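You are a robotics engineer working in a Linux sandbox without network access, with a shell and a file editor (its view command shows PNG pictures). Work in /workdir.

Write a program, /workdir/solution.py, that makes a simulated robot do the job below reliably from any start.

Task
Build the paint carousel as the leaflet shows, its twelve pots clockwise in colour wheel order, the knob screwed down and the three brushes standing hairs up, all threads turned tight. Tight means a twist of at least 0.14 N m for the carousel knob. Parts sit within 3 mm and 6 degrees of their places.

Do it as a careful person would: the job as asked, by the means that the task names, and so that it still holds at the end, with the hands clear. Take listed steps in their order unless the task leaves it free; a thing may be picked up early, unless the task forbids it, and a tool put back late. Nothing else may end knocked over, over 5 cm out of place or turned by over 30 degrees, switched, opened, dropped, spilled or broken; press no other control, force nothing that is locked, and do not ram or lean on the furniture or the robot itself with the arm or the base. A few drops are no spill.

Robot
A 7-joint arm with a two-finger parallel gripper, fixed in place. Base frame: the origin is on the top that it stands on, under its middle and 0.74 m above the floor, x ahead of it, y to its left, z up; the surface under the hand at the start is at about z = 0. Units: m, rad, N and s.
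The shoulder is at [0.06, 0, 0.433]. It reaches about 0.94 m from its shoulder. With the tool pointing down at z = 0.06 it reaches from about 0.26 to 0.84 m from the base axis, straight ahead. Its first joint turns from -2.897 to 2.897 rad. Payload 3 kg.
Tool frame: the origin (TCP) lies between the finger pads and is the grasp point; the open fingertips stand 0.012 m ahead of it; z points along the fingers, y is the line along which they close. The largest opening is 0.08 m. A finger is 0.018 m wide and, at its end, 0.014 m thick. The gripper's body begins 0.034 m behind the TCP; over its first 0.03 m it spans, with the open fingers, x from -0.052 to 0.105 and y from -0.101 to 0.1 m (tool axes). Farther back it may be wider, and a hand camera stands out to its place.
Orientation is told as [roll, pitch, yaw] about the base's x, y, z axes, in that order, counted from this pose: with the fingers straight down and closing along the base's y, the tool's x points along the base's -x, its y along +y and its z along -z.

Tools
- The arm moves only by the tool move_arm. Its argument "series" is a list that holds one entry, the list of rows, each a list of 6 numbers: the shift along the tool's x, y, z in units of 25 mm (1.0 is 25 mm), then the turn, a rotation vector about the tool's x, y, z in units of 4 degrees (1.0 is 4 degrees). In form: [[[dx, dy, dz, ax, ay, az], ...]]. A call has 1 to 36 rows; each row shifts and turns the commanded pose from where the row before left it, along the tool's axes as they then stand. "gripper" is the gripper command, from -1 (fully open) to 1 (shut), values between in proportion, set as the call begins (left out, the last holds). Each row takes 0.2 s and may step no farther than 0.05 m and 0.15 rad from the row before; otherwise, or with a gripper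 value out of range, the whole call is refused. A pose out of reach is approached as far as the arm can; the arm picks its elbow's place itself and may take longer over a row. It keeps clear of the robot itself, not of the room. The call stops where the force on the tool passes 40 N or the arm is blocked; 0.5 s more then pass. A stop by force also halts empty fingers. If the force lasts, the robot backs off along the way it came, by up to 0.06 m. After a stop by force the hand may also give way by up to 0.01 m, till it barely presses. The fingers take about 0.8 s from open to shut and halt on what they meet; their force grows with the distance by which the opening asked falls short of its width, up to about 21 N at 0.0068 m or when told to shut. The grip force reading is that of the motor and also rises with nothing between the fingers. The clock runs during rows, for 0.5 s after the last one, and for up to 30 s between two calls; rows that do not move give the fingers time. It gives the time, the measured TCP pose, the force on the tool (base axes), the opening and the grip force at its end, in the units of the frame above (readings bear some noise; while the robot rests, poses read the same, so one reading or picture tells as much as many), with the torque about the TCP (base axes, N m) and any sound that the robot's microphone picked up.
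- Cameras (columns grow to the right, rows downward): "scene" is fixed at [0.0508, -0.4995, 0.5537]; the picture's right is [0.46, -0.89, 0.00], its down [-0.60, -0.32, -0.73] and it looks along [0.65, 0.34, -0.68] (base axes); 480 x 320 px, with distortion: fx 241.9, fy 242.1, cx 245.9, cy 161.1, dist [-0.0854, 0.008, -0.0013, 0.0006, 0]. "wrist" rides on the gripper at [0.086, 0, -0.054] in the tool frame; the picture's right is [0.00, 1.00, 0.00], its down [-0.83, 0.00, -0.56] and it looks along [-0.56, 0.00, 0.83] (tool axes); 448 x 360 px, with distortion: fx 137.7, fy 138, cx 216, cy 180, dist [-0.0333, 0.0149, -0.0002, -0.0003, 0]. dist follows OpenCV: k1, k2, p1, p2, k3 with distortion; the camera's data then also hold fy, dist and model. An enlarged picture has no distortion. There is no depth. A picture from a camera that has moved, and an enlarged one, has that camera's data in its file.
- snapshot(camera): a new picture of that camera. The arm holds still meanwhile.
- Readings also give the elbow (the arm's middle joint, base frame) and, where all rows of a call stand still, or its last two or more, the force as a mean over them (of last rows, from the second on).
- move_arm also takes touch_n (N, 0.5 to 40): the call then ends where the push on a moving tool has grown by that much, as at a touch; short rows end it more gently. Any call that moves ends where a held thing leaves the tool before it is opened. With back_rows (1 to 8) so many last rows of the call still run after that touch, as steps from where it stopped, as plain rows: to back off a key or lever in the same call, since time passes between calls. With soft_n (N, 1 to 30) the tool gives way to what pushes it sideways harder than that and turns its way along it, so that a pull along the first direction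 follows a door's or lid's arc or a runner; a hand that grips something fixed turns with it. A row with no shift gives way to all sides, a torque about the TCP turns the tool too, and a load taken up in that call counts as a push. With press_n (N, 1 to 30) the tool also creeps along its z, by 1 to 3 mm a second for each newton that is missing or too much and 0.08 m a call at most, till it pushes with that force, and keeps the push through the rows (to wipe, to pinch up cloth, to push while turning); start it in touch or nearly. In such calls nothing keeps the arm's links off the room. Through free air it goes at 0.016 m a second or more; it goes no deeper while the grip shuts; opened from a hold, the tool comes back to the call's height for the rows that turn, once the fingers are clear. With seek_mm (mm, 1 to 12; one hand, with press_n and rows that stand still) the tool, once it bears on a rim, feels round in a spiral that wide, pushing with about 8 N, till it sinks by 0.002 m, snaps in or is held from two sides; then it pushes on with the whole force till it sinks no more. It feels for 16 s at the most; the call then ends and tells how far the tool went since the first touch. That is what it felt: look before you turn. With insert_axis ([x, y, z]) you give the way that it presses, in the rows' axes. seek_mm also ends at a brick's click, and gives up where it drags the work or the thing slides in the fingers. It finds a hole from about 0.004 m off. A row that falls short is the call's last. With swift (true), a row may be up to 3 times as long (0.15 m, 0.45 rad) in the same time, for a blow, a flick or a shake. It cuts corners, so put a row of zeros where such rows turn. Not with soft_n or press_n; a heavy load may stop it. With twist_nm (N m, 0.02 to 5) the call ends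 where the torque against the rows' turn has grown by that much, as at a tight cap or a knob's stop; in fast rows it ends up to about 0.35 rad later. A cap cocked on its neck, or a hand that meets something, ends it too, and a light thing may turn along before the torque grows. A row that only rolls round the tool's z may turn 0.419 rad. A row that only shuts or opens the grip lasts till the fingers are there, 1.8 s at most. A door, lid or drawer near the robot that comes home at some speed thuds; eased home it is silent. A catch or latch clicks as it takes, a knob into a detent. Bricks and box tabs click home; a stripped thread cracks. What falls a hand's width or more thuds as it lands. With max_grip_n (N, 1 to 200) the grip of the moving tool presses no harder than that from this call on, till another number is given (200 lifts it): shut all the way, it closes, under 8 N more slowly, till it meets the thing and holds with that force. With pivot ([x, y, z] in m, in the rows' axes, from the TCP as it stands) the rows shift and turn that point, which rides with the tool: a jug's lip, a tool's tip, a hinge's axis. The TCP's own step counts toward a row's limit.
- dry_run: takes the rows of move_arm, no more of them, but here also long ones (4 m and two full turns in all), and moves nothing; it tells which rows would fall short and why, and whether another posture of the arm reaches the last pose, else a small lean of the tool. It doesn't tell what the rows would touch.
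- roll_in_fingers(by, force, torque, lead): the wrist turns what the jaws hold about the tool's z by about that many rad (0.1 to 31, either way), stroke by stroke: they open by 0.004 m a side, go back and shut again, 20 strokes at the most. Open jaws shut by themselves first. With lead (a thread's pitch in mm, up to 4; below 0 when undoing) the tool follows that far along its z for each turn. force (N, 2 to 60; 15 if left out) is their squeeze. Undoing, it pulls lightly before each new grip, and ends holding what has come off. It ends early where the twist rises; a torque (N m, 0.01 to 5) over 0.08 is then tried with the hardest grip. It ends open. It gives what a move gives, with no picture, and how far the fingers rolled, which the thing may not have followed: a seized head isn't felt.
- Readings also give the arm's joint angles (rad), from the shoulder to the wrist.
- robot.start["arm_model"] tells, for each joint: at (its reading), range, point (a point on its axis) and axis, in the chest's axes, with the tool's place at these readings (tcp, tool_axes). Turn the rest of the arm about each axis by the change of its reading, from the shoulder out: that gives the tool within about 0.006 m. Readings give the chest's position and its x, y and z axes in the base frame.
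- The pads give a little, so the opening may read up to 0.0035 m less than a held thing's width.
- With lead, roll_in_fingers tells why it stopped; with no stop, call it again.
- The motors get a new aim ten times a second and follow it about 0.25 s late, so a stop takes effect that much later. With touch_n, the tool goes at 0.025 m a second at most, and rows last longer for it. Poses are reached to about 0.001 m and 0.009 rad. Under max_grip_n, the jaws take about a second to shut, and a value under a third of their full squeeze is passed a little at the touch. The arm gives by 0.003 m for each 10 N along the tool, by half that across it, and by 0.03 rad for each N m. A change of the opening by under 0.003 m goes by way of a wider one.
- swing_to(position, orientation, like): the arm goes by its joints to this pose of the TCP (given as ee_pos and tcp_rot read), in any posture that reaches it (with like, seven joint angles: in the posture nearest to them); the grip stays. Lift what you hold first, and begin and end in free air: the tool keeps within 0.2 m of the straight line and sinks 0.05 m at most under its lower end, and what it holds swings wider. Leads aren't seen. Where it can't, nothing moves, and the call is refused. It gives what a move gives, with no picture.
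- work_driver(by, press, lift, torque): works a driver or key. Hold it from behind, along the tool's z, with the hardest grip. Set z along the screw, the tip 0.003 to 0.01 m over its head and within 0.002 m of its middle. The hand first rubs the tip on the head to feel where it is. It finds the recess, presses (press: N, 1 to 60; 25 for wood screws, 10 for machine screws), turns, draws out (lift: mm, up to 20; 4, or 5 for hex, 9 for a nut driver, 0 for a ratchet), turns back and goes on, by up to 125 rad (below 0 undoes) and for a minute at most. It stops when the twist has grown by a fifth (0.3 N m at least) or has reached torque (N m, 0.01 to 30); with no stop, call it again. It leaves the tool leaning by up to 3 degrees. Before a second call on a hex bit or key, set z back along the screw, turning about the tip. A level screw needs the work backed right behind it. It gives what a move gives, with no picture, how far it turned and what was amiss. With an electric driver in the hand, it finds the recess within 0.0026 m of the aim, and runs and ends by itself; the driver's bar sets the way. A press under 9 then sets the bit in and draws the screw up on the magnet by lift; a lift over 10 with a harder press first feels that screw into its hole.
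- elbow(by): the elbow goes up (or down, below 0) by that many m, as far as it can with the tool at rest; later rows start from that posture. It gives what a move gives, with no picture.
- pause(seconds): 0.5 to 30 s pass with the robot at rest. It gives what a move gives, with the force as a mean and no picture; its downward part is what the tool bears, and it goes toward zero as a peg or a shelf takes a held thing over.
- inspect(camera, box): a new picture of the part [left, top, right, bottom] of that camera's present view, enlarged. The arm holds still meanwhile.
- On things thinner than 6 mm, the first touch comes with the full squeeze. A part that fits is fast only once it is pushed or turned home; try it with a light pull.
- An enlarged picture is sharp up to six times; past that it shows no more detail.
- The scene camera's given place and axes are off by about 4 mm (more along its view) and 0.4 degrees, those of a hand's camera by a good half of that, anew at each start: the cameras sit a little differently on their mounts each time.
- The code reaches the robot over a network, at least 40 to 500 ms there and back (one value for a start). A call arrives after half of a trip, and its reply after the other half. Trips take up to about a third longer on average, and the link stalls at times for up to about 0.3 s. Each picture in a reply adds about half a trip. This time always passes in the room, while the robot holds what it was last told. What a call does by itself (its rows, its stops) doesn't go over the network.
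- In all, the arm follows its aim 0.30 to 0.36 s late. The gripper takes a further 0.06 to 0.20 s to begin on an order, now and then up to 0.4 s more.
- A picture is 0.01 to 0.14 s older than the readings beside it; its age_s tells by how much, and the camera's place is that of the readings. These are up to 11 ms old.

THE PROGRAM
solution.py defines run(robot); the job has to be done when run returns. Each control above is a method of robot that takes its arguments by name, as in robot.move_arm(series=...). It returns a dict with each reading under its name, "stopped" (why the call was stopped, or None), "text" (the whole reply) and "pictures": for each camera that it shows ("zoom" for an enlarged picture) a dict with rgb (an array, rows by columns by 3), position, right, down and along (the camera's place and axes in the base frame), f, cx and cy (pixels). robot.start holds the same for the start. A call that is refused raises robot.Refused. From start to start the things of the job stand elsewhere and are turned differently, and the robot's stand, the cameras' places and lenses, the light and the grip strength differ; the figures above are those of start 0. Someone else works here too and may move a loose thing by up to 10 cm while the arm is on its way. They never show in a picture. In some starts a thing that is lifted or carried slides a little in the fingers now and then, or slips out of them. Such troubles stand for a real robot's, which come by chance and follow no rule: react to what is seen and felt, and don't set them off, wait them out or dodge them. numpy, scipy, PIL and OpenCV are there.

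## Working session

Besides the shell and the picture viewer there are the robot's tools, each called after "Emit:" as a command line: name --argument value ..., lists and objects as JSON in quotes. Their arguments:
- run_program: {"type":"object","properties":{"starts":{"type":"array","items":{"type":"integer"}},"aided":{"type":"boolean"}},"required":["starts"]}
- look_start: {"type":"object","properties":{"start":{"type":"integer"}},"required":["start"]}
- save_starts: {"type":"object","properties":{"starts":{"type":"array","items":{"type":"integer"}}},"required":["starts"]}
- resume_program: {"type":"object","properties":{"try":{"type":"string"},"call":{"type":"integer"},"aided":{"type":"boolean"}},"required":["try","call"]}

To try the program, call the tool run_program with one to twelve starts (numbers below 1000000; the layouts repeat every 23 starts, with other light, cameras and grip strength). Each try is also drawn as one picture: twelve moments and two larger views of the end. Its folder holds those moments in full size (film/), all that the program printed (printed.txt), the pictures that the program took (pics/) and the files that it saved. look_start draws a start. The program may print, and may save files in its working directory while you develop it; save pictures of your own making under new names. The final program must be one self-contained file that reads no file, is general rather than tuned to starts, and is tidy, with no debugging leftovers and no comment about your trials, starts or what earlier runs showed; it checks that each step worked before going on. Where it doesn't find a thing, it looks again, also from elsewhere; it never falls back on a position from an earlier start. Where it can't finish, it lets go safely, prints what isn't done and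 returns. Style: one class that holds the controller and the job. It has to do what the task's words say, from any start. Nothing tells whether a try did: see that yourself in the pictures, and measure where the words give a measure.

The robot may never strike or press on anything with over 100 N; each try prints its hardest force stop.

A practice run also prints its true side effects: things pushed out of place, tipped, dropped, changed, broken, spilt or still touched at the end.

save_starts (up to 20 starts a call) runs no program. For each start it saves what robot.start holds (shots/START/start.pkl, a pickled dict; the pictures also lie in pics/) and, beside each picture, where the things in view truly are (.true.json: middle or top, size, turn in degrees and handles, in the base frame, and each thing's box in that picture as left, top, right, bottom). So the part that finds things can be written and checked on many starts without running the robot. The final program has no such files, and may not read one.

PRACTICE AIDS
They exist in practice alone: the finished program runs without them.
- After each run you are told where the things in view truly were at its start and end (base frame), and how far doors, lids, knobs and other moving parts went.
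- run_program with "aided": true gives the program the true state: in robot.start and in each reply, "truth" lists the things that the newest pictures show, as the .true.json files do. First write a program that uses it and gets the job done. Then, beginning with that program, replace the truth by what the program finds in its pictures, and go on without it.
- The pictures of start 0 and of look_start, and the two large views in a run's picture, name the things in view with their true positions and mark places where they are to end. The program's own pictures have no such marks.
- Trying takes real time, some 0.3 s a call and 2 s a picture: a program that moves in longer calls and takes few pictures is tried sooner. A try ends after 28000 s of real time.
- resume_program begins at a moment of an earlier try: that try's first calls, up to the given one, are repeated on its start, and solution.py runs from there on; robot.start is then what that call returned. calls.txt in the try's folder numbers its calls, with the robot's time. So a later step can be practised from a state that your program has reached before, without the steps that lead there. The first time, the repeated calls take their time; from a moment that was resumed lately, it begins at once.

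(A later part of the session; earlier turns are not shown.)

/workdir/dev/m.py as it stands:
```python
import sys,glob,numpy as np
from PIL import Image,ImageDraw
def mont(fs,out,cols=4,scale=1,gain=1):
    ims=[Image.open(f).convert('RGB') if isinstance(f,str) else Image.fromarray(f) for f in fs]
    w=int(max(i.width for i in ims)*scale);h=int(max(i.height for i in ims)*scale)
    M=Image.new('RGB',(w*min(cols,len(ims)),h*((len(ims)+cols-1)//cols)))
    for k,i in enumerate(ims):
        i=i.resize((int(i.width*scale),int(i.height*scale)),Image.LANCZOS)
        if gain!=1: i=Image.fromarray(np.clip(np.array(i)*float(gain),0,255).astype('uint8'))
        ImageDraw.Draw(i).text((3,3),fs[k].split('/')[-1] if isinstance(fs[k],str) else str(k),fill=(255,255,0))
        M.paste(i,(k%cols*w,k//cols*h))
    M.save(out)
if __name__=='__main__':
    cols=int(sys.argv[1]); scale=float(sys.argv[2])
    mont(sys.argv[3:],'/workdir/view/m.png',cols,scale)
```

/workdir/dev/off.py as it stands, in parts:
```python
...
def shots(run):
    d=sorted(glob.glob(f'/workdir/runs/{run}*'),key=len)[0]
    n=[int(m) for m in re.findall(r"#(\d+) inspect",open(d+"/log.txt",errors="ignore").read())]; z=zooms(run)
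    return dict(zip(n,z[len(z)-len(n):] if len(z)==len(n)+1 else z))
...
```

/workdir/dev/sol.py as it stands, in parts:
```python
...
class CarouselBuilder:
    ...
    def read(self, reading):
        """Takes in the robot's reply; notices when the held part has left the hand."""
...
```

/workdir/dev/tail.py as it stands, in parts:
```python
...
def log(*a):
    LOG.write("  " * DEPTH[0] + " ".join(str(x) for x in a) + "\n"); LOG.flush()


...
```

```bash
cd /workdir/runs/039_start126; n=$(grep -an "! step" log.txt | head -1 | cut -d: -f1); sed -n "$((n-45)),$((n+110))p" log.txt | grep -av "^ *fit \|inspect\|locate\|find_parts" | cut -c1-170
```

```text
      > place_for red
        > read_wheel
          > look_down [0.3052 0.4131] 0.3000
            > travel [0.337  0.4667 0.2198 1.0351 0.35  ]
              #185 move_arm t=364 rows=5 {} [0.3384, 0.467, 0.22] F [-0.1, 0.2, -0.5] T [0.0, -0.02, 0.0] w 0.0518 0.0  
        < read_wheel  p0 [0.4003 0.3798] centre [0.3057 0.4125] 
        > free_pocket red
      < place_for [[0.4003 0.3798],0.0310,0.0400]  
      > take red fn
        > plan_move red [14] fn
      < take False  
      > move_aside red
        > take red fn
          > plan_move red [14] fn
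          > plan_tight red fn
            > wriggle_out [ 0.6501  0.1686  0.038  -0.0053 -0.2   ] 0.0800 None []
            < wriggle_out [24]  
            > wriggle_out [ 0.6501  0.1686  0.041  -0.0053 -0.2   ] 0.0340 arr(96, 3) [red]
            < wriggle_out [15]  
          < plan_tight plan([ 0.6501  0.1686  0.038  -0.0053 -0.2   ] cost 4.81 z -1.000 tilt 0.00 n15/24)  cpu 2.4
          #187 move_arm t=371 rows=3 {gripper:-1.0000} [0.3383, 0.4669, 0.22] F [0.04, 0.02, -0.05] T [0.02, 0.03, -0.01] w 0.0796 0.1  
          > travel [ 0.6001  0.1186  0.043  -0.2853  0.15  ]
            #188 move_arm t=379 rows=27 {} [0.5975, 0.1181, 0.2147] F [0.0, 0.5, -0.3] T [0.0, -0.03, -0.04] w 0.0796 0.0  
            > swing [ 0.6001  0.1186  0.2145 -0.2853  0.15  ] [0.2001 0.4012 0.0012 2.1057 0.0999 0.77   0.41  ]
            < swing False  
            #189 move_arm t=382 rows=8 {} [0.6014, 0.1205, 0.0436] F [0.0, -0.2, -0.1] T [0.0, 0.02, 0.0] w 0.0796 0.1  
          > follow_moves
          < follow_moves False  
          > measure_part red
            > look_down [0.6502 0.1856] 0.2160 0.2000 0.0600
              > travel [0.5603 0.1628 0.186  3.0547 0.2   ]
              ! travel RuntimeError('there is no clear way for the arm')
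            ! look_down RuntimeError('there is no clear way for the arm')
          ! measure_part RuntimeError('there is no clear way for the arm')
        ! take RuntimeError('there is no clear way for the arm')
      ! move_aside RuntimeError('there is no clear way for the arm')
    ! mount RuntimeError('there is no clear way for the arm')
  ! step RuntimeError('there is no clear way for the arm')
  > recover
    > measure_post
      > look_down [0.3052 0.4131] 0.3000
        > travel [0.3588 0.4449 0.2198 0.5351 0.35  ]
          #192 move_arm t=390 rows=9 {} [0.5989, 0.1187, 0.2379] F [-0.5, -1.2, 0.8] T [-0.01, -0.02, 0.0] w 0.0796 0.1  
          #193 move_arm t=395 rows=18 {} [0.3578, 0.4459, 0.2386] F [0.5, 0.0, -0.2] T [0.0, -0.02, 0.01] w 0.0796 0.0  
          #194 move_arm t=396 rows=2 {} [0.36, 0.4445, 0.2195] F [0.3, 0.2, 0.5] T [-0.01, 0.01, -0.01] w 0.0796 0.0  
        < travel   cpu 2.2
      < look_down   cpu 2.2
      > follow_moves
      < follow_moves False  
    < measure_post  [0.3053 0.413 ] TRUE@196 {'centre': [0.306, 0.413, 0.074], 'size': [0.149, 0.149, 0.147], 'yaw': -87.0, 'tilt': 0, 'foot_top_z': [0.0, 0.147]} cpu 2.4
    > read_wheel
      > look_down [0.3053 0.413 ] 0.3000
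        > travel [0.3589 0.4447 0.2198 0.5348 0.35  ]
          #197 move_arm t=400 rows=2 {} [0.3592, 0.4452, 0.2209] F [-0.2, 0.1, 0.5] T [0.0, -0.02, 0.0] w 0.0796 0.1  
    < read_wheel  p0 [0.3994 0.3799] centre [0.3049 0.4126] 
  < recover   cpu 2.5
  > step red loose
    > mount red
      > place_for red
        > free_pocket red
      < place_for [[0.3994 0.3799],0.0310,0.0400]  
      > take red fn
        > plan_move red [14] fn
      < take False  
      > move_aside red
        > take red fn
          > plan_move red [14] fn
          > plan_tight red fn
            > wriggle_out [ 0.6501  0.1686  0.038  -0.0053 -0.2   ] 0.0800 None []
            < wriggle_out [24]  
            > wriggle_out [ 0.6501  0.1686  0.041  -0.0053 -0.2   ] 0.0340 arr(96, 3) [red]
            < wriggle_out [15]  
          < plan_tight plan([ 0.6501  0.1686  0.038  -0.0053 -0.2   ] cost 4.81 z -1.000 tilt 0.00 n15/24)  cpu 2.3
          #199 move_arm t=406 rows=3 {gripper:-1.0000} [0.3592, 0.4451, 0.2209] F [0.11, -0.22, 0.08] T [-0.06, -0.02, -0.01] w 0.0796 0.1  
          > travel [ 0.6001  0.1186  0.043  -0.2853  0.15  ]
            #200 move_arm t=413 rows=27 {} [0.6013, 0.1175, 0.2131] F [-0.1, 0.3, 0.0] T [0.03, -0.02, -0.02] w 0.0796 0.0  
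            > swing [ 0.6001  0.1186  0.2145 -0.2853  0.15  ] [0.2001 0.4012 0.0012 2.1057 0.0999 0.77   0.41  ]
            < swing False  
            #201 move_arm t=416 rows=8 {} [0.6008, 0.1209, 0.0436] F [-0.4, -0.3, 0.2] T [-0.01, -0.01, 0.0] w 0.0796 0.0  
          > follow_moves
          < follow_moves False  
          > measure_part red
            > look_down [0.6502 0.1856] 0.2160 0.2000 0.0600
              > travel [0.5603 0.1628 0.186  3.0547 0.2   ]
              ! travel RuntimeError('there is no clear way for the arm')
            ! look_down RuntimeError('there is no clear way for the arm')
          ! measure_part RuntimeError('there is no clear way for the arm')
        ! take RuntimeError('there is no clear way for the arm')
      ! move_aside RuntimeError('there is no clear way for the arm')
    ! mount RuntimeError('there is no clear way for the arm')
  ! step RuntimeError('there is no clear way for the arm')
  > recover
    > measure_post
      > look_down [0.3053 0.413 ] 0.3000
        > travel [0.3589 0.4447 0.2198 0.5348 0.35  ]
          #204 move_arm t=424 rows=9 {} [0.6003, 0.1181, 0.2394] F [-0.5, -0.5, 1.3] T [0.05, -0.02, 0.03] w 0.0796 0.0  
          #205 move_arm t=429 rows=18 {} [0.3602, 0.4475, 0.2406] F [0.3, -0.3, 0.1] T [0.0, 0.01, 0.02] w 0.0796 0.1  
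          #206 move_arm t=431 rows=2 {} [0.3593, 0.445, 0.2197] F [1.5, -0.5, -0.3] T [-0.02, 0.0, -0.03] w 0.0796 0.0  
        < travel   cpu 2.1
      < look_down   cpu 2.2
      > follow_moves
      < follow_moves False  
    < measure_post  [0.3055 0.413 ] TRUE@208 {'centre': [0.306, 0.413, 0.074], 'size': [0.149, 0.149, 0.147], 'yaw': -87.0, 'tilt': 0, 'foot_top_z': [0.0, 0.147]} cpu 2.3
    > read_wheel
      > look_down [0.3055 0.413 ] 0.3000
        > travel [0.3591 0.4448 0.2198 0.5345 0.35  ]
          #209 move_arm t=434 rows=2 {} [0.36, 0.4442, 0.2197] F [-1.0, 0.2, -0.1] T [-0.03, -0.02, -0.03] w 0.0796 0.1  
    < read_wheel  p0 [0.4    0.3802] centre [0.3054 0.4128] 
  < recover   cpu 2.5
  > step red loose
    > mount red
      > place_for red
        > free_pocket red
      < place_for [[0.4    0.3802],0.0310,0.0400]  
      > take red fn
        > plan_move red [14] fn
      < take False  
      > move_aside red
        > take red fn
          > plan_move red [14] fn
          > plan_tight red fn
            > wriggle_out [ 0.6501  0.1686  0.038  -0.0053 -0.2   ] 0.0800 None []
            < wriggle_out [24]  
            > wriggle_out [ 0.6501  0.1686  0.041  -0.0053 -0.2   ] 0.0340 arr(96, 3) [red]
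            < wriggle_out [15]  
          < plan_tight plan([ 0.6501  0.1686  0.038  -0.0053 -0.2   ] cost 4.81 z -1.000 tilt 0.00 n15/24)  cpu 2.4
          #211 move_arm t=440 rows=3 {gripper:-1.0000} [0.36, 0.4442, 0.2197] F [0.26, -0.02, 0.0] T [0.0, 0.01, 0.01] w 0.0796 0.0  
          > travel [ 0.6001  0.1186  0.043  -0.2853  0.15  ]
```

```bash
cd /workdir/runs/039_start126; grep -a "fit \|locate\|measure_part\|! step\|> step" log.txt | awk '/step red/{p=1} p{print} /step coral/{exit}' | cut -c1-220 | grep -a -A4 "measure_part" | head -60; ls f019* f020* f022* f023*; cd /workdir/dev; python - <<'E'
from off import *
s=shots('039_start126'); print([k for k in s if 186<k<245])
E
```

```text
          > measure_part red
            > locate [view] [red]
            < locate   TRUE@191 {'centre': [0.648, 0.187, 0.023], 'size': [0.034, 0.034, 0.046], 'yaw': 105.0, 'tilt': 0, 'foot_top_z': [0.0, 0.046]} 
          ! measure_part RuntimeError('there is no clear way for the arm')
  ! step RuntimeError('there is no clear way for the arm')
      fit sight_post [0.3053 0.413 ] support 0.97
      fit read_wheel [ 0.3049  0.4126 -0.3331] support 0.46
  > step red loose
          > measure_part red
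            > locate [view] [red]
            < locate   TRUE@203 {'centre': [0.648, 0.187, 0.023], 'size': [0.034, 0.034, 0.046], 'yaw': 105.0, 'tilt': 0, 'foot_top_z': [0.0, 0.046]} 
          ! measure_part RuntimeError('there is no clear way for the arm')
  ! step RuntimeError('there is no clear way for the arm')
      fit sight_post [0.3055 0.413 ] support 0.95
      fit read_wheel [ 0.3054  0.4128 -0.3326] support 0.51
  > step red loose
          > measure_part red
            > locate [view] [red]
            < locate   TRUE@215 {'centre': [0.648, 0.187, 0.023], 'size': [0.034, 0.034, 0.046], 'yaw': 105.0, 'tilt': 0, 'foot_top_z': [0.0, 0.046]} 
            > locate [view] [red]
              fit fit_part [-0.0001 -0.0008  0.      0.     -0.     -0.    ] support 0.80
--
        > measure_part red
          > locate [view] [red]
            fit fit_part [-0.0001  0.0003  0.     -0.     -0.      0.    ] support 0.86
          < locate red@[0.6476 0.1863] z0.0000 t0.00 f2.92 s0.86  TRUE@231 {'centre': [0.648, 0.187, 0.023], 'size': [0.034, 0.034, 0.046], 'yaw': 105.0, 'tilt': 0, 'foot_top_z': [0.0, 0.046]} 
          > locate [view] [red@[0.6476 0.1863] z0.0000 t0.00 f2.92 s0.86]
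f0196_sight_post.jpg
f0198_read_wheel.jpg
f0208_sight_post.jpg
f0222_sight_post.jpg
f0224_read_wheel.jpg
f0231_fit_part.jpg
f0238_search_hold.jpg
[190, 191, 195, 196, 198, 202, 203, 207, 208, 210, 214, 215, 219, 221, 222, 224, 230, 231, 238]
```

```bash
cd /workdir/dev; python - <<'E'
from off import *
s=shots('039_start126'); mont([s[190],s[191],s[203],s[219],'/workdir/runs/039_start126/f0231_fit_part.jpg','/workdir/runs/039_start126/f0238_search_hold.jpg'],'/workdir/view/m.png',3,1)
E
sed -n '/#215 inspect/,/#250 /p' ../runs/039_start126/log.txt | grep -av "^ *fit \|inspect\|locate\|find_parts" | cut -c1-170
```

```text
            > look_down [0.6502 0.1856] 0.2160 0.2000 0.0600
              > travel [0.5603 0.1628 0.186  3.0547 0.2   ]
                #216 move_arm t=455 rows=7 {} [0.6019, 0.1193, 0.1896] F [-0.8, -0.2, -0.3] T [0.01, 0.01, 0.03] w 0.0796 0.1  
                #217 move_arm t=462 rows=32 {} [0.5606, 0.1619, 0.1886] F [-0.6, -0.2, 0.7] T [0.01, 0.01, 0.02] w 0.0796 0.1  
                #218 move_arm t=464 rows=2 {} [0.56, 0.1627, 0.1857] F [0.0, -0.1, -0.3] T [-0.01, 0.03, -0.02] w 0.0796 0.0  
          > travel [ 0.5976  0.119   0.043  -0.2853  0.15  ]
          ! travel RuntimeError('there is no clear way for the arm')
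        ! take RuntimeError('there is no clear way for the arm')
      ! move_aside RuntimeError('there is no clear way for the arm')
    ! mount RuntimeError('there is no clear way for the arm')
  ! step RuntimeError('there is no clear way for the arm')
  > recover
    > measure_post
      > look_down [0.3055 0.413 ] 0.3000
        > travel [0.2557 0.3757 0.2198 3.7845 0.35  ]
          #220 move_arm t=471 rows=18 {} [0.2545, 0.375, 0.2186] F [0.5, 0.0, 0.8] T [0.02, -0.02, -0.03] w 0.0796 0.0  
      > follow_moves
      < follow_moves False  
    < measure_post  [0.3055 0.4128] TRUE@222 {'centre': [0.306, 0.413, 0.074], 'size': [0.149, 0.149, 0.147], 'yaw': -87.0, 'tilt': 0, 'foot_top_z': [0.0, 0.147]} 
    > read_wheel
      > look_down [0.3055 0.4128] 0.3000
        > travel [0.2556 0.3755 0.2198 3.7843 0.35  ]
          #223 move_arm t=474 rows=2 {} [0.2561, 0.3753, 0.2203] F [0.7, 0.4, -0.6] T [-0.01, 0.04, 0.02] w 0.0796 0.0  
    < read_wheel  p0 [0.3998 0.3798] centre [0.3053 0.4125] 
  > step red loose
    > mount red
      > place_for red
        > free_pocket red
      < place_for [[0.3998 0.3798],0.0310,0.0400]  
      > take red fn
        > plan_move red [14] fn
        < plan_move plan([ 0.6451  0.1692  0.038  -0.1515 -0.12  ] cost 4.78 z 0.000 tilt 0.00 n3/3)  
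        #225 move_arm t=478 rows=3 {gripper:-1.0000} [0.256, 0.3753, 0.2203] F [0.15, 0.25, 0.13] T [-0.02, 0.01, -0.03] w 0.0796 0.0  
        > travel [ 0.633   0.0901  0.093  -0.1515 -0.12  ]
          #226 move_arm t=480 rows=3 {} [0.2563, 0.3762, 0.2662] F [0.4, 0.4, 0.3] T [-0.02, -0.02, 0.01] w 0.0796 0.1  
          #227 move_arm t=488 rows=36 {} [0.6204, 0.1178, 0.2641] F [0.1, -0.8, -0.2] T [0.01, -0.02, 0.01] w 0.0796 0.0  
          #228 move_arm t=490 rows=3 {} [0.6331, 0.0898, 0.265] F [-0.3, -0.2, 0.6] T [0.03, -0.02, -0.01] w 0.0796 0.0  
          > swing [ 0.633   0.0901  0.2645 -0.1515 -0.12  ] [ 0.1605  0.2866 -0.0008  2.194  -0.0701  0.5479  0.369 ]
          < swing False  
          #229 move_arm t=492 rows=8 {} [0.6328, 0.0893, 0.0925] F [0.0, 0.3, 0.6] T [0.02, 0.01, 0.01] w 0.0796 0.0  
        > follow_moves
        < follow_moves False  
        > measure_part red
        #232 move_arm t=496 rows=2 {} [0.6328, 0.0905, 0.0935] F [-0.2, 0.0, -0.2] T [0.01, -0.01, 0.02] w 0.0796 0.0  
        #233 move_arm t=498 rows=5 {touch_n:4.0000} [0.633, 0.0895, 0.0616] F [-1.1, 0.7, -0.1] T [0.01, 0.05, -0.02] w 0.0796 0.0  
        #234 move_arm t=503 rows=10 {touch_n:4.0000} [0.646, 0.171, 0.0642] F [-0.1, 0.3, -0.6] T [0.01, 0.05, 0.0] w 0.0796 0.0  
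        #235 move_arm t=505 rows=4 {touch_n:4.0000} [0.6434, 0.1683, 0.0383] F [-0.5, 0.1, -0.6] T [-0.01, 0.04, 0.0] w 0.0796 0.1  
        #236 move_arm t=507 rows=2 {} [0.645, 0.1695, 0.0383] F [0.4, -0.2, 0.2] T [-0.01, -0.01, -0.02] w 0.0796 0.1  
        #237 move_arm t=509 rows=3 {gripper:1.0000} [0.645, 0.1695, 0.0383] F [0.13, -0.16, 0.18] T [-0.03, 0.01, -0.02] w 0.0328 23.8  
        > learn_hold True
        < learn_hold  hold([0.0011 0.0001 0.0383] -0.122) TRUE@238 {'centre': [0.645, 0.17, 0.023], 'size': [0.034, 0.034, 0.046], 'yaw': 104.0, 'tilt': 0, 'foot_top_z': 
        #239 move_arm t=511 rows=3 {} [0.6451, 0.1706, 0.0456] F [0.2, -0.3, -0.6] T [0.01, 0.02, -0.01] w 0.0328 23.8  
        #240 move_arm t=513 rows=2 {} [0.6452, 0.169, 0.0466] F [0.7, 0.8, 0.3] T [-0.02, 0.03, 0.03] w 0.0328 24.2  
        #241 move_arm t=515 rows=5 {} [0.633, 0.0884, 0.0458] F [0.4, -0.5, -0.8] T [0.02, 0.02, -0.01] w 0.0328 23.8  
        #242 move_arm t=517 rows=4 {} [0.6342, 0.0932, 0.1051] F [-0.5, 0.3, 0.1] T [-0.01, 0.0, 0.01] w 0.0328 23.7  
      < take True  
      > bring fn
        > travel [ 0.4007  0.3804  0.1193  0.5568 -0.122 ]
          #243 move_arm t=520 rows=8 {} [0.6328, 0.092, 0.2636] F [0.5, -0.4, 0.1] T [-0.03, 0.01, 0.0] w 0.0328 23.5  
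          #244 move_arm t=524 rows=18 {} [0.4008, 0.3807, 0.2634] F [0.3, 0.3, -1.0] T [0.01, -0.03, 0.02] w 0.0328 23.6  
          > swing [ 0.4007  0.3804  0.2633  0.5568 -0.122 ] [ 0.8425  0.1251 -0.0004  2.4415 -0.0772  0.4591  0.3524]
            #245 swing_to t=527 rows=  [0.4007, 0.3805, 0.2629] F [0.0, -0.3, -0.2] T [0.0, -0.01, 0.01] w 0.0328 23.8  
            #246 pause t=528 rows= {seconds:0.5000} [0.4008, 0.3805, 0.2629] F [0.12, -0.17, -0.06] T [0.01, 0.0, 0.01] w 0.0329 24.4  
          < swing True  
          #247 move_arm t=531 rows=7 {} [0.4027, 0.38, 0.1211] F [-0.9, -0.3, -0.2] T [0.03, -0.01, 0.03] w 0.0328 24.3  
        > measure_hold
        < measure_hold False hold([0.0011 0.0001 0.0383] -0.122) TRUE@248 {'centre': [0.403, 0.38, 0.106], 'size': [0.034, 0.034, 0.046], 'yaw': 144.0, 'tilt': 0, 'foot_t
      < bring plan([ 0.4007  0.3804  0.0693  0.5568 -0.122 ] cost 0.05 z 0.031 tilt 0.00 n1/1)  
      > insert plan([ 0.4007  0.3804  0.0693  0.5568 -0.122 ] cost 0.05 z 0.031 tilt 0.00 n1/1) 0.0400 0.0055
        #249 move_arm t=534 rows=8 {touch_n:4.0000} [0.3995, 0.3803, 0.0899] F [0.0, -0.2, 0.2] T [0.0, 0.02, 0.02] w 0.0328 24.1  
        #250 move_arm t=536 rows=3 {touch_n:4.0000} [0.4003, 0.3805, 0.0832] F [-1.5, 0.4, 0.2] T [0.03, 0.01, 0.02] w 0.0329 24.0  
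```

View /workdir/view/m.png

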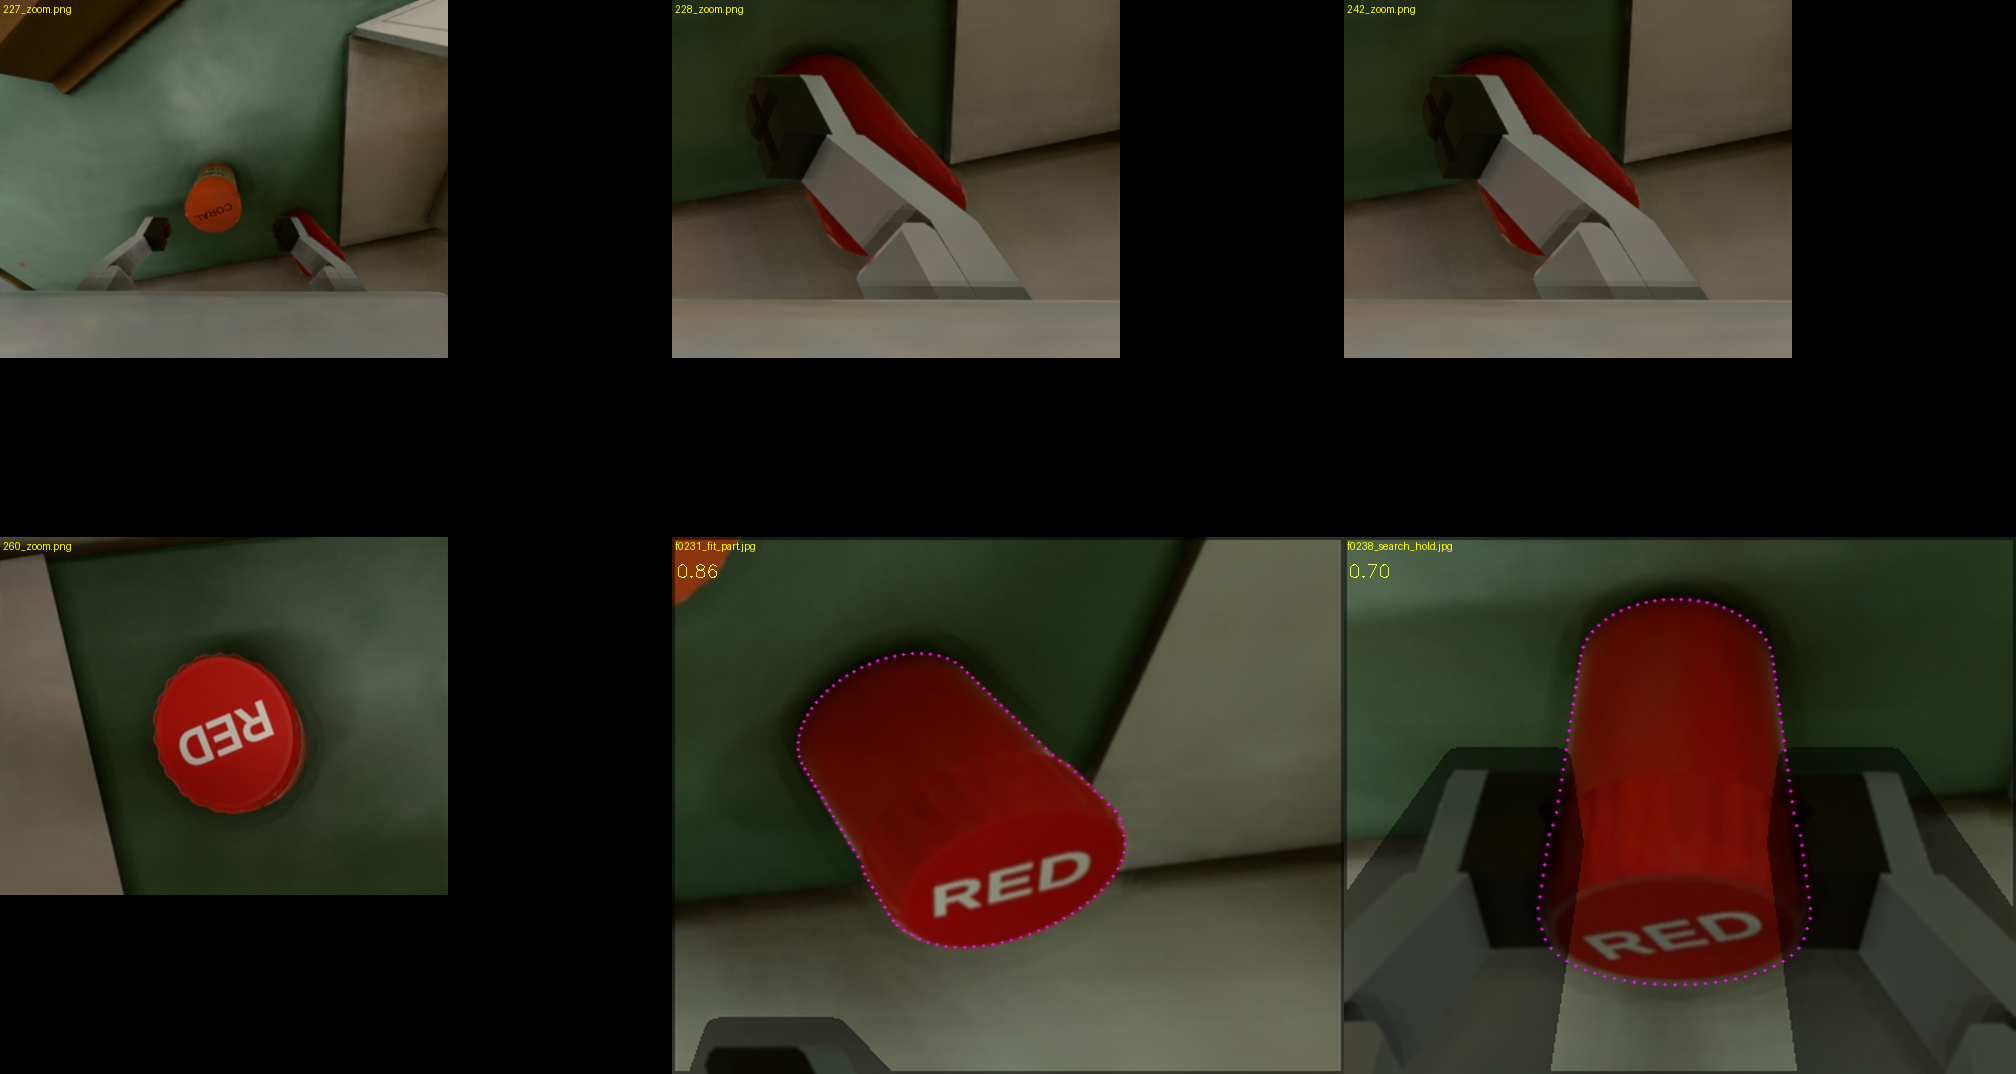

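```bash
cd /workdir/runs/039_start138; for n in $(grep -an "touched something" log.txt | grep -a "! step" | cut -d: -f1); do sed -n "$((n-32)),$((n))p" log.txt | grep -av "^ *fit \|inspect\|find_parts" | cut -c1-250; echo ------; done
```

```text
        < read_block  [[0.5632 0.0422]] 
        > hardest_hole brush 3
        < hardest_hole [0.5632 0.0422]  
      < place_for [[0.5632 0.0422],0.1000,0.1350]  
      > take brush 3 fn
        > plan_move brush 3 [10] fn
        < plan_move plan([ 0.5068 -0.2118  0.126   1.0134 -0.55  ] cost 0.24 z 0.005 tilt 0.00 n1/1)  
        #701 move_arm t=1364 rows=3 {gripper:0.3400} [0.606, -0.0136, 0.2183] F [-0.04, 0.0, 0.31] T [0.01, 0.01, 0.01] w 0.0265 0.0  
        > travel [ 0.5068 -0.2118  0.202   1.0134 -0.55  ]
          #702 move_arm t=1366 rows=2 {} [0.6065, -0.0139, 0.2418] F [-0.3, -0.5, -0.3] T [-0.05, -0.01, 0.01] w 0.0265 0.0  
          #703 move_arm t=1371 rows=23 {} [0.5058, -0.2119, 0.2388] F [-0.2, 0.3, -0.3] T [0.0, 0.03, 0.03] w 0.0265 0.0  
          #704 move_arm t=1372 rows=3 {} [0.5072, -0.2115, 0.2017] F [-0.2, 0.1, 0.0] T [-0.03, 0.03, 0.05] w 0.0265 0.0  
        > follow_moves
        < follow_moves False  
        > measure_part brush 3
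          > locate [view] [brush 3]
          < locate brush 3@[ 0.5183 -0.2216] z0.0050 t0.00 f2.71 s0.47  TRUE [] 
          > locate [view] [brush 3@[ 0.5183 -0.2216] z0.0050 t0.00 f2.71 s0.47]
          < locate   TRUE [] 
        #707 move_arm t=1374 rows=2 {} [0.5188, -0.2219, 0.2029] F [0.6, 1.0, 1.0] T [-0.02, 0.02, 0.03] w 0.0265 0.0  
        #708 move_arm t=1376 rows=2 {} [0.5185, -0.2217, 0.2018] F [-0.2, 0.0, 0.4] T [0.01, -0.01, -0.01] w 0.0265 0.0  
        #709 move_arm t=1378 rows=9 {touch_n:4.0000} [0.5179, -0.2216, 0.17] F [-0.5, 0.6, 1.0] T [-0.03, 0.02, -0.01] w 0.0265 0.0 STOP stopped in row 5: the force on the tool changed by as much a {'stopped in row 5': "the force on the tool changed 
      ! take RuntimeError('the hand touched something on its way in')
    ! mount RuntimeError('the hand touched something on its way in')
  ! step RuntimeError('the hand touched something on its way in')
------
        < read_block  [[0.5633 0.041 ]] 
        > hardest_hole brush 3
        < hardest_hole [0.5633 0.041 ]  
      < place_for [[0.5633 0.041 ],0.1000,0.1350]  
      > take brush 3 fn
        > plan_move brush 3 [10] fn
        < plan_move plan([ 0.5183 -0.2216  0.126   1.0056 -0.55  ] cost 0.11 z 0.005 tilt 0.00 n1/1)  
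        #722 move_arm t=1398 rows=3 {gripper:0.3400} [0.5819, 0.1059, 0.2199] F [-0.12, 0.09, -0.1] T [0.02, 0.0, 0.01] w 0.0265 0.0  
        > travel [ 0.5183 -0.2216  0.202   1.0056 -0.55  ]
          #723 move_arm t=1400 rows=4 {} [0.584, 0.1068, 0.2924] F [0.5, 0.6, -0.8] T [-0.01, -0.01, 0.0] w 0.0265 0.1  
          #724 move_arm t=1404 rows=15 {} [0.5182, -0.2218, 0.2901] F [-0.5, -0.2, -0.1] T [0.03, 0.02, -0.01] w 0.0265 0.0  
          #725 move_arm t=1406 rows=5 {} [0.5185, -0.2216, 0.2011] F [0.2, 0.2, 0.5] T [-0.03, 0.01, 0.03] w 0.0265 0.0  
        > follow_moves
        < follow_moves False  
        > measure_part brush 3
          > locate [view] [brush 3]
          < locate brush 3@[ 0.5276 -0.2228] z0.0050 t0.00 f2.85 s0.44  TRUE [] 
          > locate [view] [brush 3@[ 0.5276 -0.2228] z0.0050 t0.00 f2.85 s0.44]
          < locate brush 3@[ 0.5229 -0.2327] z0.0050 t0.00 f-1.02 s0.38  TRUE [] 
        #728 move_arm t=1408 rows=2 {} [0.5219, -0.2332, 0.2024] F [-0.4, 0.0, -0.1] T [-0.01, -0.01, 0.02] w 0.0265 0.0  
        #729 move_arm t=1409 rows=2 {} [0.5236, -0.2321, 0.2025] F [0.3, -0.3, -0.1] T [0.01, -0.03, 0.02] w 0.0265 0.1  
        #730 move_arm t=1411 rows=9 {touch_n:4.0000} [0.5225, -0.2326, 0.1669] F [-0.5, 0.2, 0.3] T [-0.01, 0.02, 0.04] w 0.0265 0.0 STOP stopped in row 5: the force on the tool changed by as much a {'stopped in row 5': "the force on the tool changed
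      ! take RuntimeError('the hand touched something on its way in')
    ! mount RuntimeError('the hand touched something on its way in')
  ! step RuntimeError('the hand touched something on its way in')
------
```

```bash
cd /workdir/runs/039_start138; ls f07*; sed -n '/#730 move/,/#760 /p' log.txt | grep -av "^ *fit \|inspect\|find_parts\|move_arm" | cut -c1-250; grep -a "brush 3@" log.txt | cut -c1-250; cd /workdir/dev; python - <<'E'
from off import *
s=shots('039_start138'); r='/workdir/runs/039_start138/'
mont([s[705],s[706],r+'f0706_fit_part.jpg',s[727],r+'f0727_fit_part.jpg']+[s[k] for k in s if 742<k<760][:4],'/workdir/view/m.png',3,.8)
E
```

```text
f0700_read_block.jpg
f0706_fit_part.jpg
f0715_sight_post.jpg
f0718_read_wheel.jpg
f0721_read_block.jpg
f0727_fit_part.jpg
f0736_sight_post.jpg
f0740_read_wheel.jpg
f0743_read_block.jpg
f0752_fit_part.jpg
f0757_sight_post.jpg
f0759_read_wheel.jpg
f0761_fit_part.jpg
f0764_fit_part.jpg
f0767_fit_part.jpg
f0771_read_block.jpg
f0777_fit_part.jpg
f0779_fit_part.jpg
f0788_measure_brush.jpg
f0791_measure_brush.jpg
f0796_measure_brush.jpg
      ! take RuntimeError('the hand touched something on its way in')
    ! mount RuntimeError('the hand touched something on its way in')
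  ! step RuntimeError('the hand touched something on its way in')
  > recover
    > measure_post
      > look_down [0.5827 0.0439] 0.3000
        > travel [0.5819 0.1061 0.2198 1.5837 0.35  ]
      > follow_moves
      < follow_moves False  
    < measure_post  [0.5826 0.0439] TRUE@736 {'centre': [0.583, 0.042, 0.074], 'size': [0.149, 0.149, 0.147], 'yaw': 143.0, 'tilt': 0, 'foot_top_z': [0.0, 0.147]} 
    > read_wheel
      > look_down [0.5826 0.0439] 0.4300
        > travel [0.5818 0.1062 0.3498 1.5838 0.35  ]
    < read_wheel  p0 [0.6737 0.0055] centre [0.5815 0.0442] 
  > step brush 3 loose
    > mount brush 3
      > place_for brush 3
        > read_block
          > look_down [0.5826 0.0439] 0.3000
            > travel [0.5818 0.1062 0.2198 1.5838 0.35  ]
        < read_block  [[0.5634 0.041 ]] 
        > hardest_hole brush 3
        < hardest_hole [0.5634 0.041 ]  
      < place_for [[0.5634 0.041 ],0.1000,0.1350]  
      > take brush 3 fn
        > plan_move brush 3 [10] fn
        < plan_move plan([ 0.5229 -0.2327  0.126   1.1642 -0.55  ] cost 0.10 z 0.005 tilt 0.00 n1/1)  
        > travel [ 0.5229 -0.2327  0.202   1.1642 -0.55  ]
        > follow_moves
        < follow_moves False  
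        > measure_part brush 3
          > locate [view] [brush 3]
          < locate   TRUE [] 
          > look_down [ 0.5229 -0.2327] 0.3250 0.2000 0.0600
            > travel [ 0.5267 -0.2197  0.255   1.2842  0.2   ]
          > locate [view] [brush 3]
          < locate   TRUE [] 
        ! measure_part RuntimeError('the brush 3 is not where it was')
      ! take RuntimeError('the brush 3 is not where it was')
    ! mount RuntimeError('the brush 3 is not where it was')
  ! step RuntimeError('the brush 3 is not where it was')
  > recover
    > measure_post
      > look_down [0.5826 0.0439] 0.3000
        > travel [0.5665 0.104  0.2198 1.8338 0.35  ]
      > follow_moves
      < follow_moves False  
    < measure_post  [0.5825 0.0438] TRUE@757 {'centre': [0.583, 0.042, 0.074], 'size': [0.149, 0.149, 0.147], 'yaw': 143.0, 'tilt': 0, 'foot_top_z': [0.0, 0.147]} 
    > read_wheel
      > look_down [0.5825 0.0438] 0.4300
        > travel [0.5663 0.104  0.3498 1.8337 0.35  ]
    < read_wheel  p0 [0.6736 0.0053] centre [0.5814 0.044 ] 
  > step brush 3 lost
    > find brush 3
      > sits brush 3 [ 0.5229 -0.2327] 0.0050
        > look_down [ 0.5229 -0.2327] 0.3081 0 0.1200 None
          > travel [ 0.5133 -0.2653  0.2541  1.2842  0.    ]
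          < locate brush 3@[ 0.5183 -0.2216] z0.0050 t0.00 f2.71 s0.47  TRUE [] 
          > locate [view] [brush 3@[ 0.5183 -0.2216] z0.0050 t0.00 f2.71 s0.47]
          < locate brush 3@[ 0.5276 -0.2228] z0.0050 t0.00 f2.85 s0.44  TRUE [] 
          > locate [view] [brush 3@[ 0.5276 -0.2228] z0.0050 t0.00 f2.85 s0.44]
          < locate brush 3@[ 0.5229 -0.2327] z0.0050 t0.00 f-1.02 s0.38  TRUE [] 
        < locate brush 3@[ 0.5068 -0.2137] z0.0050 t0.13 f1.45 s0.51  TRUE [] 
          < locate brush 3@[ 0.5072 -0.2106] z0.0050 t0.00 f-2.03 s0.81  TRUE [] 
          > locate [view] [brush 3@[ 0.5072 -0.2106] z0.0050 t0.00 f-2.03 s0.81]
          < locate brush 3@[ 0.5072 -0.2105] z0.0050 t0.00 f-2.34 s0.83  TRUE [] 
        < locate brush 3@[0.544  0.0405] z0.1133 t0.00 f-1.15 s0.43  TRUE [] 
        < locate brush 3@[0.5636 0.0421] z0.1036 t0.03 f-1.56 s0.88  TRUE [] 
        > is_overturned view brush 3@[0.5636 0.0421] z0.1036 t0.03 f-1.56 s0.88
```

View /workdir/view/m.png

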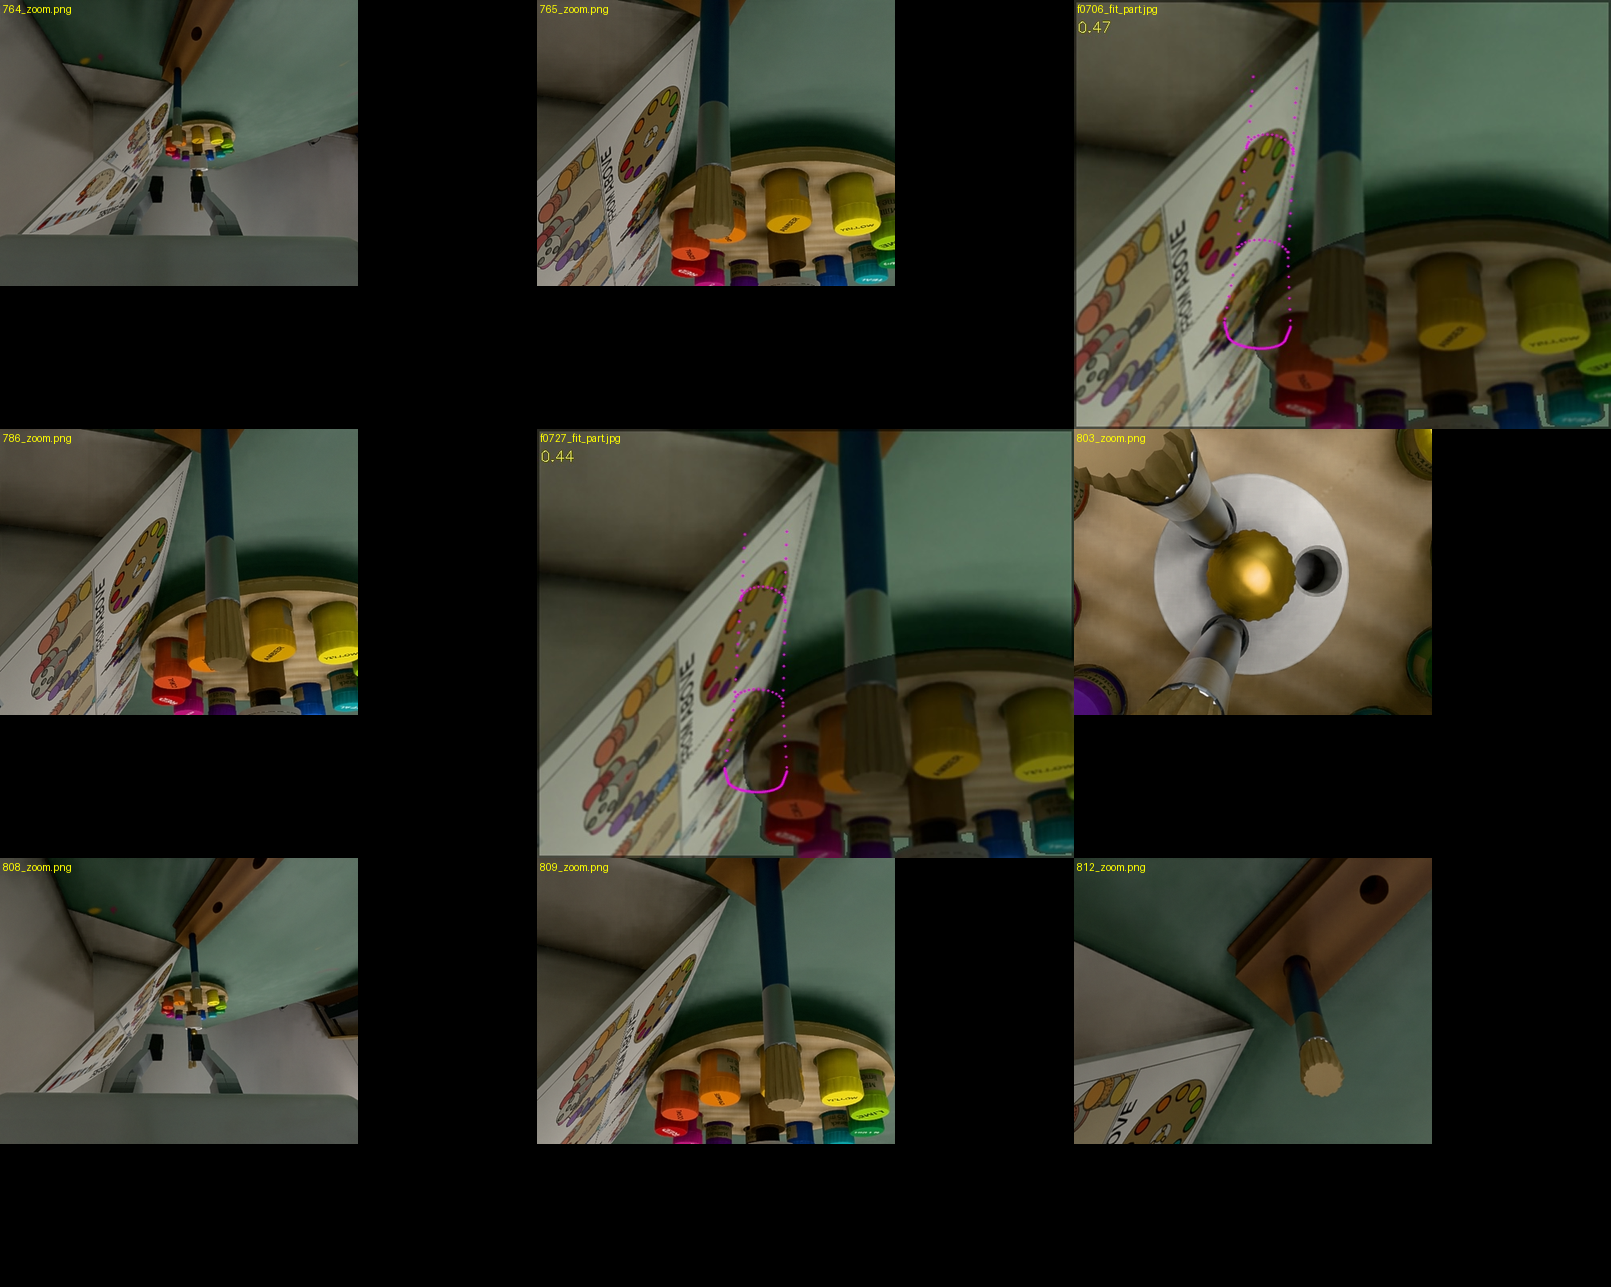

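```bash
cd /workdir/runs; python - <<'E'
import glob,re,numpy as np,collections
S=collections.defaultdict(list)
for d in sorted(glob.glob('/workdir/runs/03[89]_start*')):
    L=open(d+'/log.txt',errors='ignore').read().split('\n')
    for i,l in enumerate(L):
        m=re.search(r'> measure_part (.*)',l)
        if m:
            for l2 in L[i+1:i+14]:
                if '< locate' in l2:
                    s=re.search(r' s(\d\.\d+)',l2); k=m.group(1).split()[0]
                    if k not in ('brush','washer','turntable','sleeve','block','knob'): k='pot'
                    S[k].append((float(s.group(1)) if s else 0,d[-12:],m.group(1))); break
for k,v in S.items():
    v.sort(); print(k,len(v),'median',v[len(v)//2][0],[(a,b[:3]+b[-3:],c) for a,b,c in v[:9]])
E
```

```text
washer 26 median 0.87 [(0.73, '038130', 'washer'), (0.73, '039121', 'washer'), (0.73, '039135', 'washer'), (0.78, '038120', 'washer'), (0.8, '038117', 'washer'), (0.8, '039120', 'washer'), (0.82, '038126', 'washer'), (0.82, '038128', 'washer'), (0.82, '039124', 'washer')]
pot 317 median 0.89 [(0, '039126', 'red'), (0, '039126', 'red'), (0, '039126', 'red'), (0.48, '039126', 'green'), (0.61, '038131', 'teal'), (0.64, '038123', 'yellow'), (0.64, '039145', 'red'), (0.68, '039145', 'green'), (0.7, '038123', 'indigo')]
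knob 36 median 0.93 [(0.85, '038128', 'knob'), (0.85, '039120', 'knob'), (0.86, '039124', 'knob'), (0.88, '038119', 'knob'), (0.88, '039136', 'knob'), (0.89, '038117', 'knob'), (0.89, '039126', 'knob'), (0.89, '039145', 'knob'), (0.9, '038117', 'knob')]
turntable 25 median 0.79 [(0.56, '039135', 'turntable'), (0.62, '038123', 'turntable'), (0.69, '039145', 'turntable'), (0.71, '039126', 'turntable'), (0.72, '038128', 'turntable'), (0.74, '038121', 'turntable'), (0.74, '038130', 'turntable'), (0.74, '039131', 'turntable'), (0.76, '039133', 'turntable')]
sleeve 33 median 0.92 [(0.79, '038123', 'sleeve'), (0.8, '039126', 'sleeve'), (0.81, '038124', 'sleeve'), (0.81, '038126', 'sleeve'), (0.81, '038128', 'sleeve'), (0.82, '039135', 'sleeve'), (0.82, '039145', 'sleeve'), (0.83, '038123', 'sleeve'), (0.84, '038119', 'sleeve')]
block 27 median 0.95 [(0.81, '038123', 'block'), (0.81, '039145', 'block'), (0.83, '038124', 'block'), (0.85, '039124', 'block'), (0.85, '039138', 'block'), (0.86, '038130', 'block'), (0.88, '039137', 'block'), (0.89, '039133', 'block'), (0.91, '038125', 'block')]
brush 73 median 0.69 [(0, '038123', 'brush 1'), (0, '038123', 'brush 2'), (0, '038123', 'brush 3'), (0, '038130', 'brush 2'), (0, '038130', 'brush 3'), (0, '039133', 'brush 1'), (0, '039133', 'brush 2'), (0, '039133', 'brush 3'), (0, '039136', 'brush 3')]
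```

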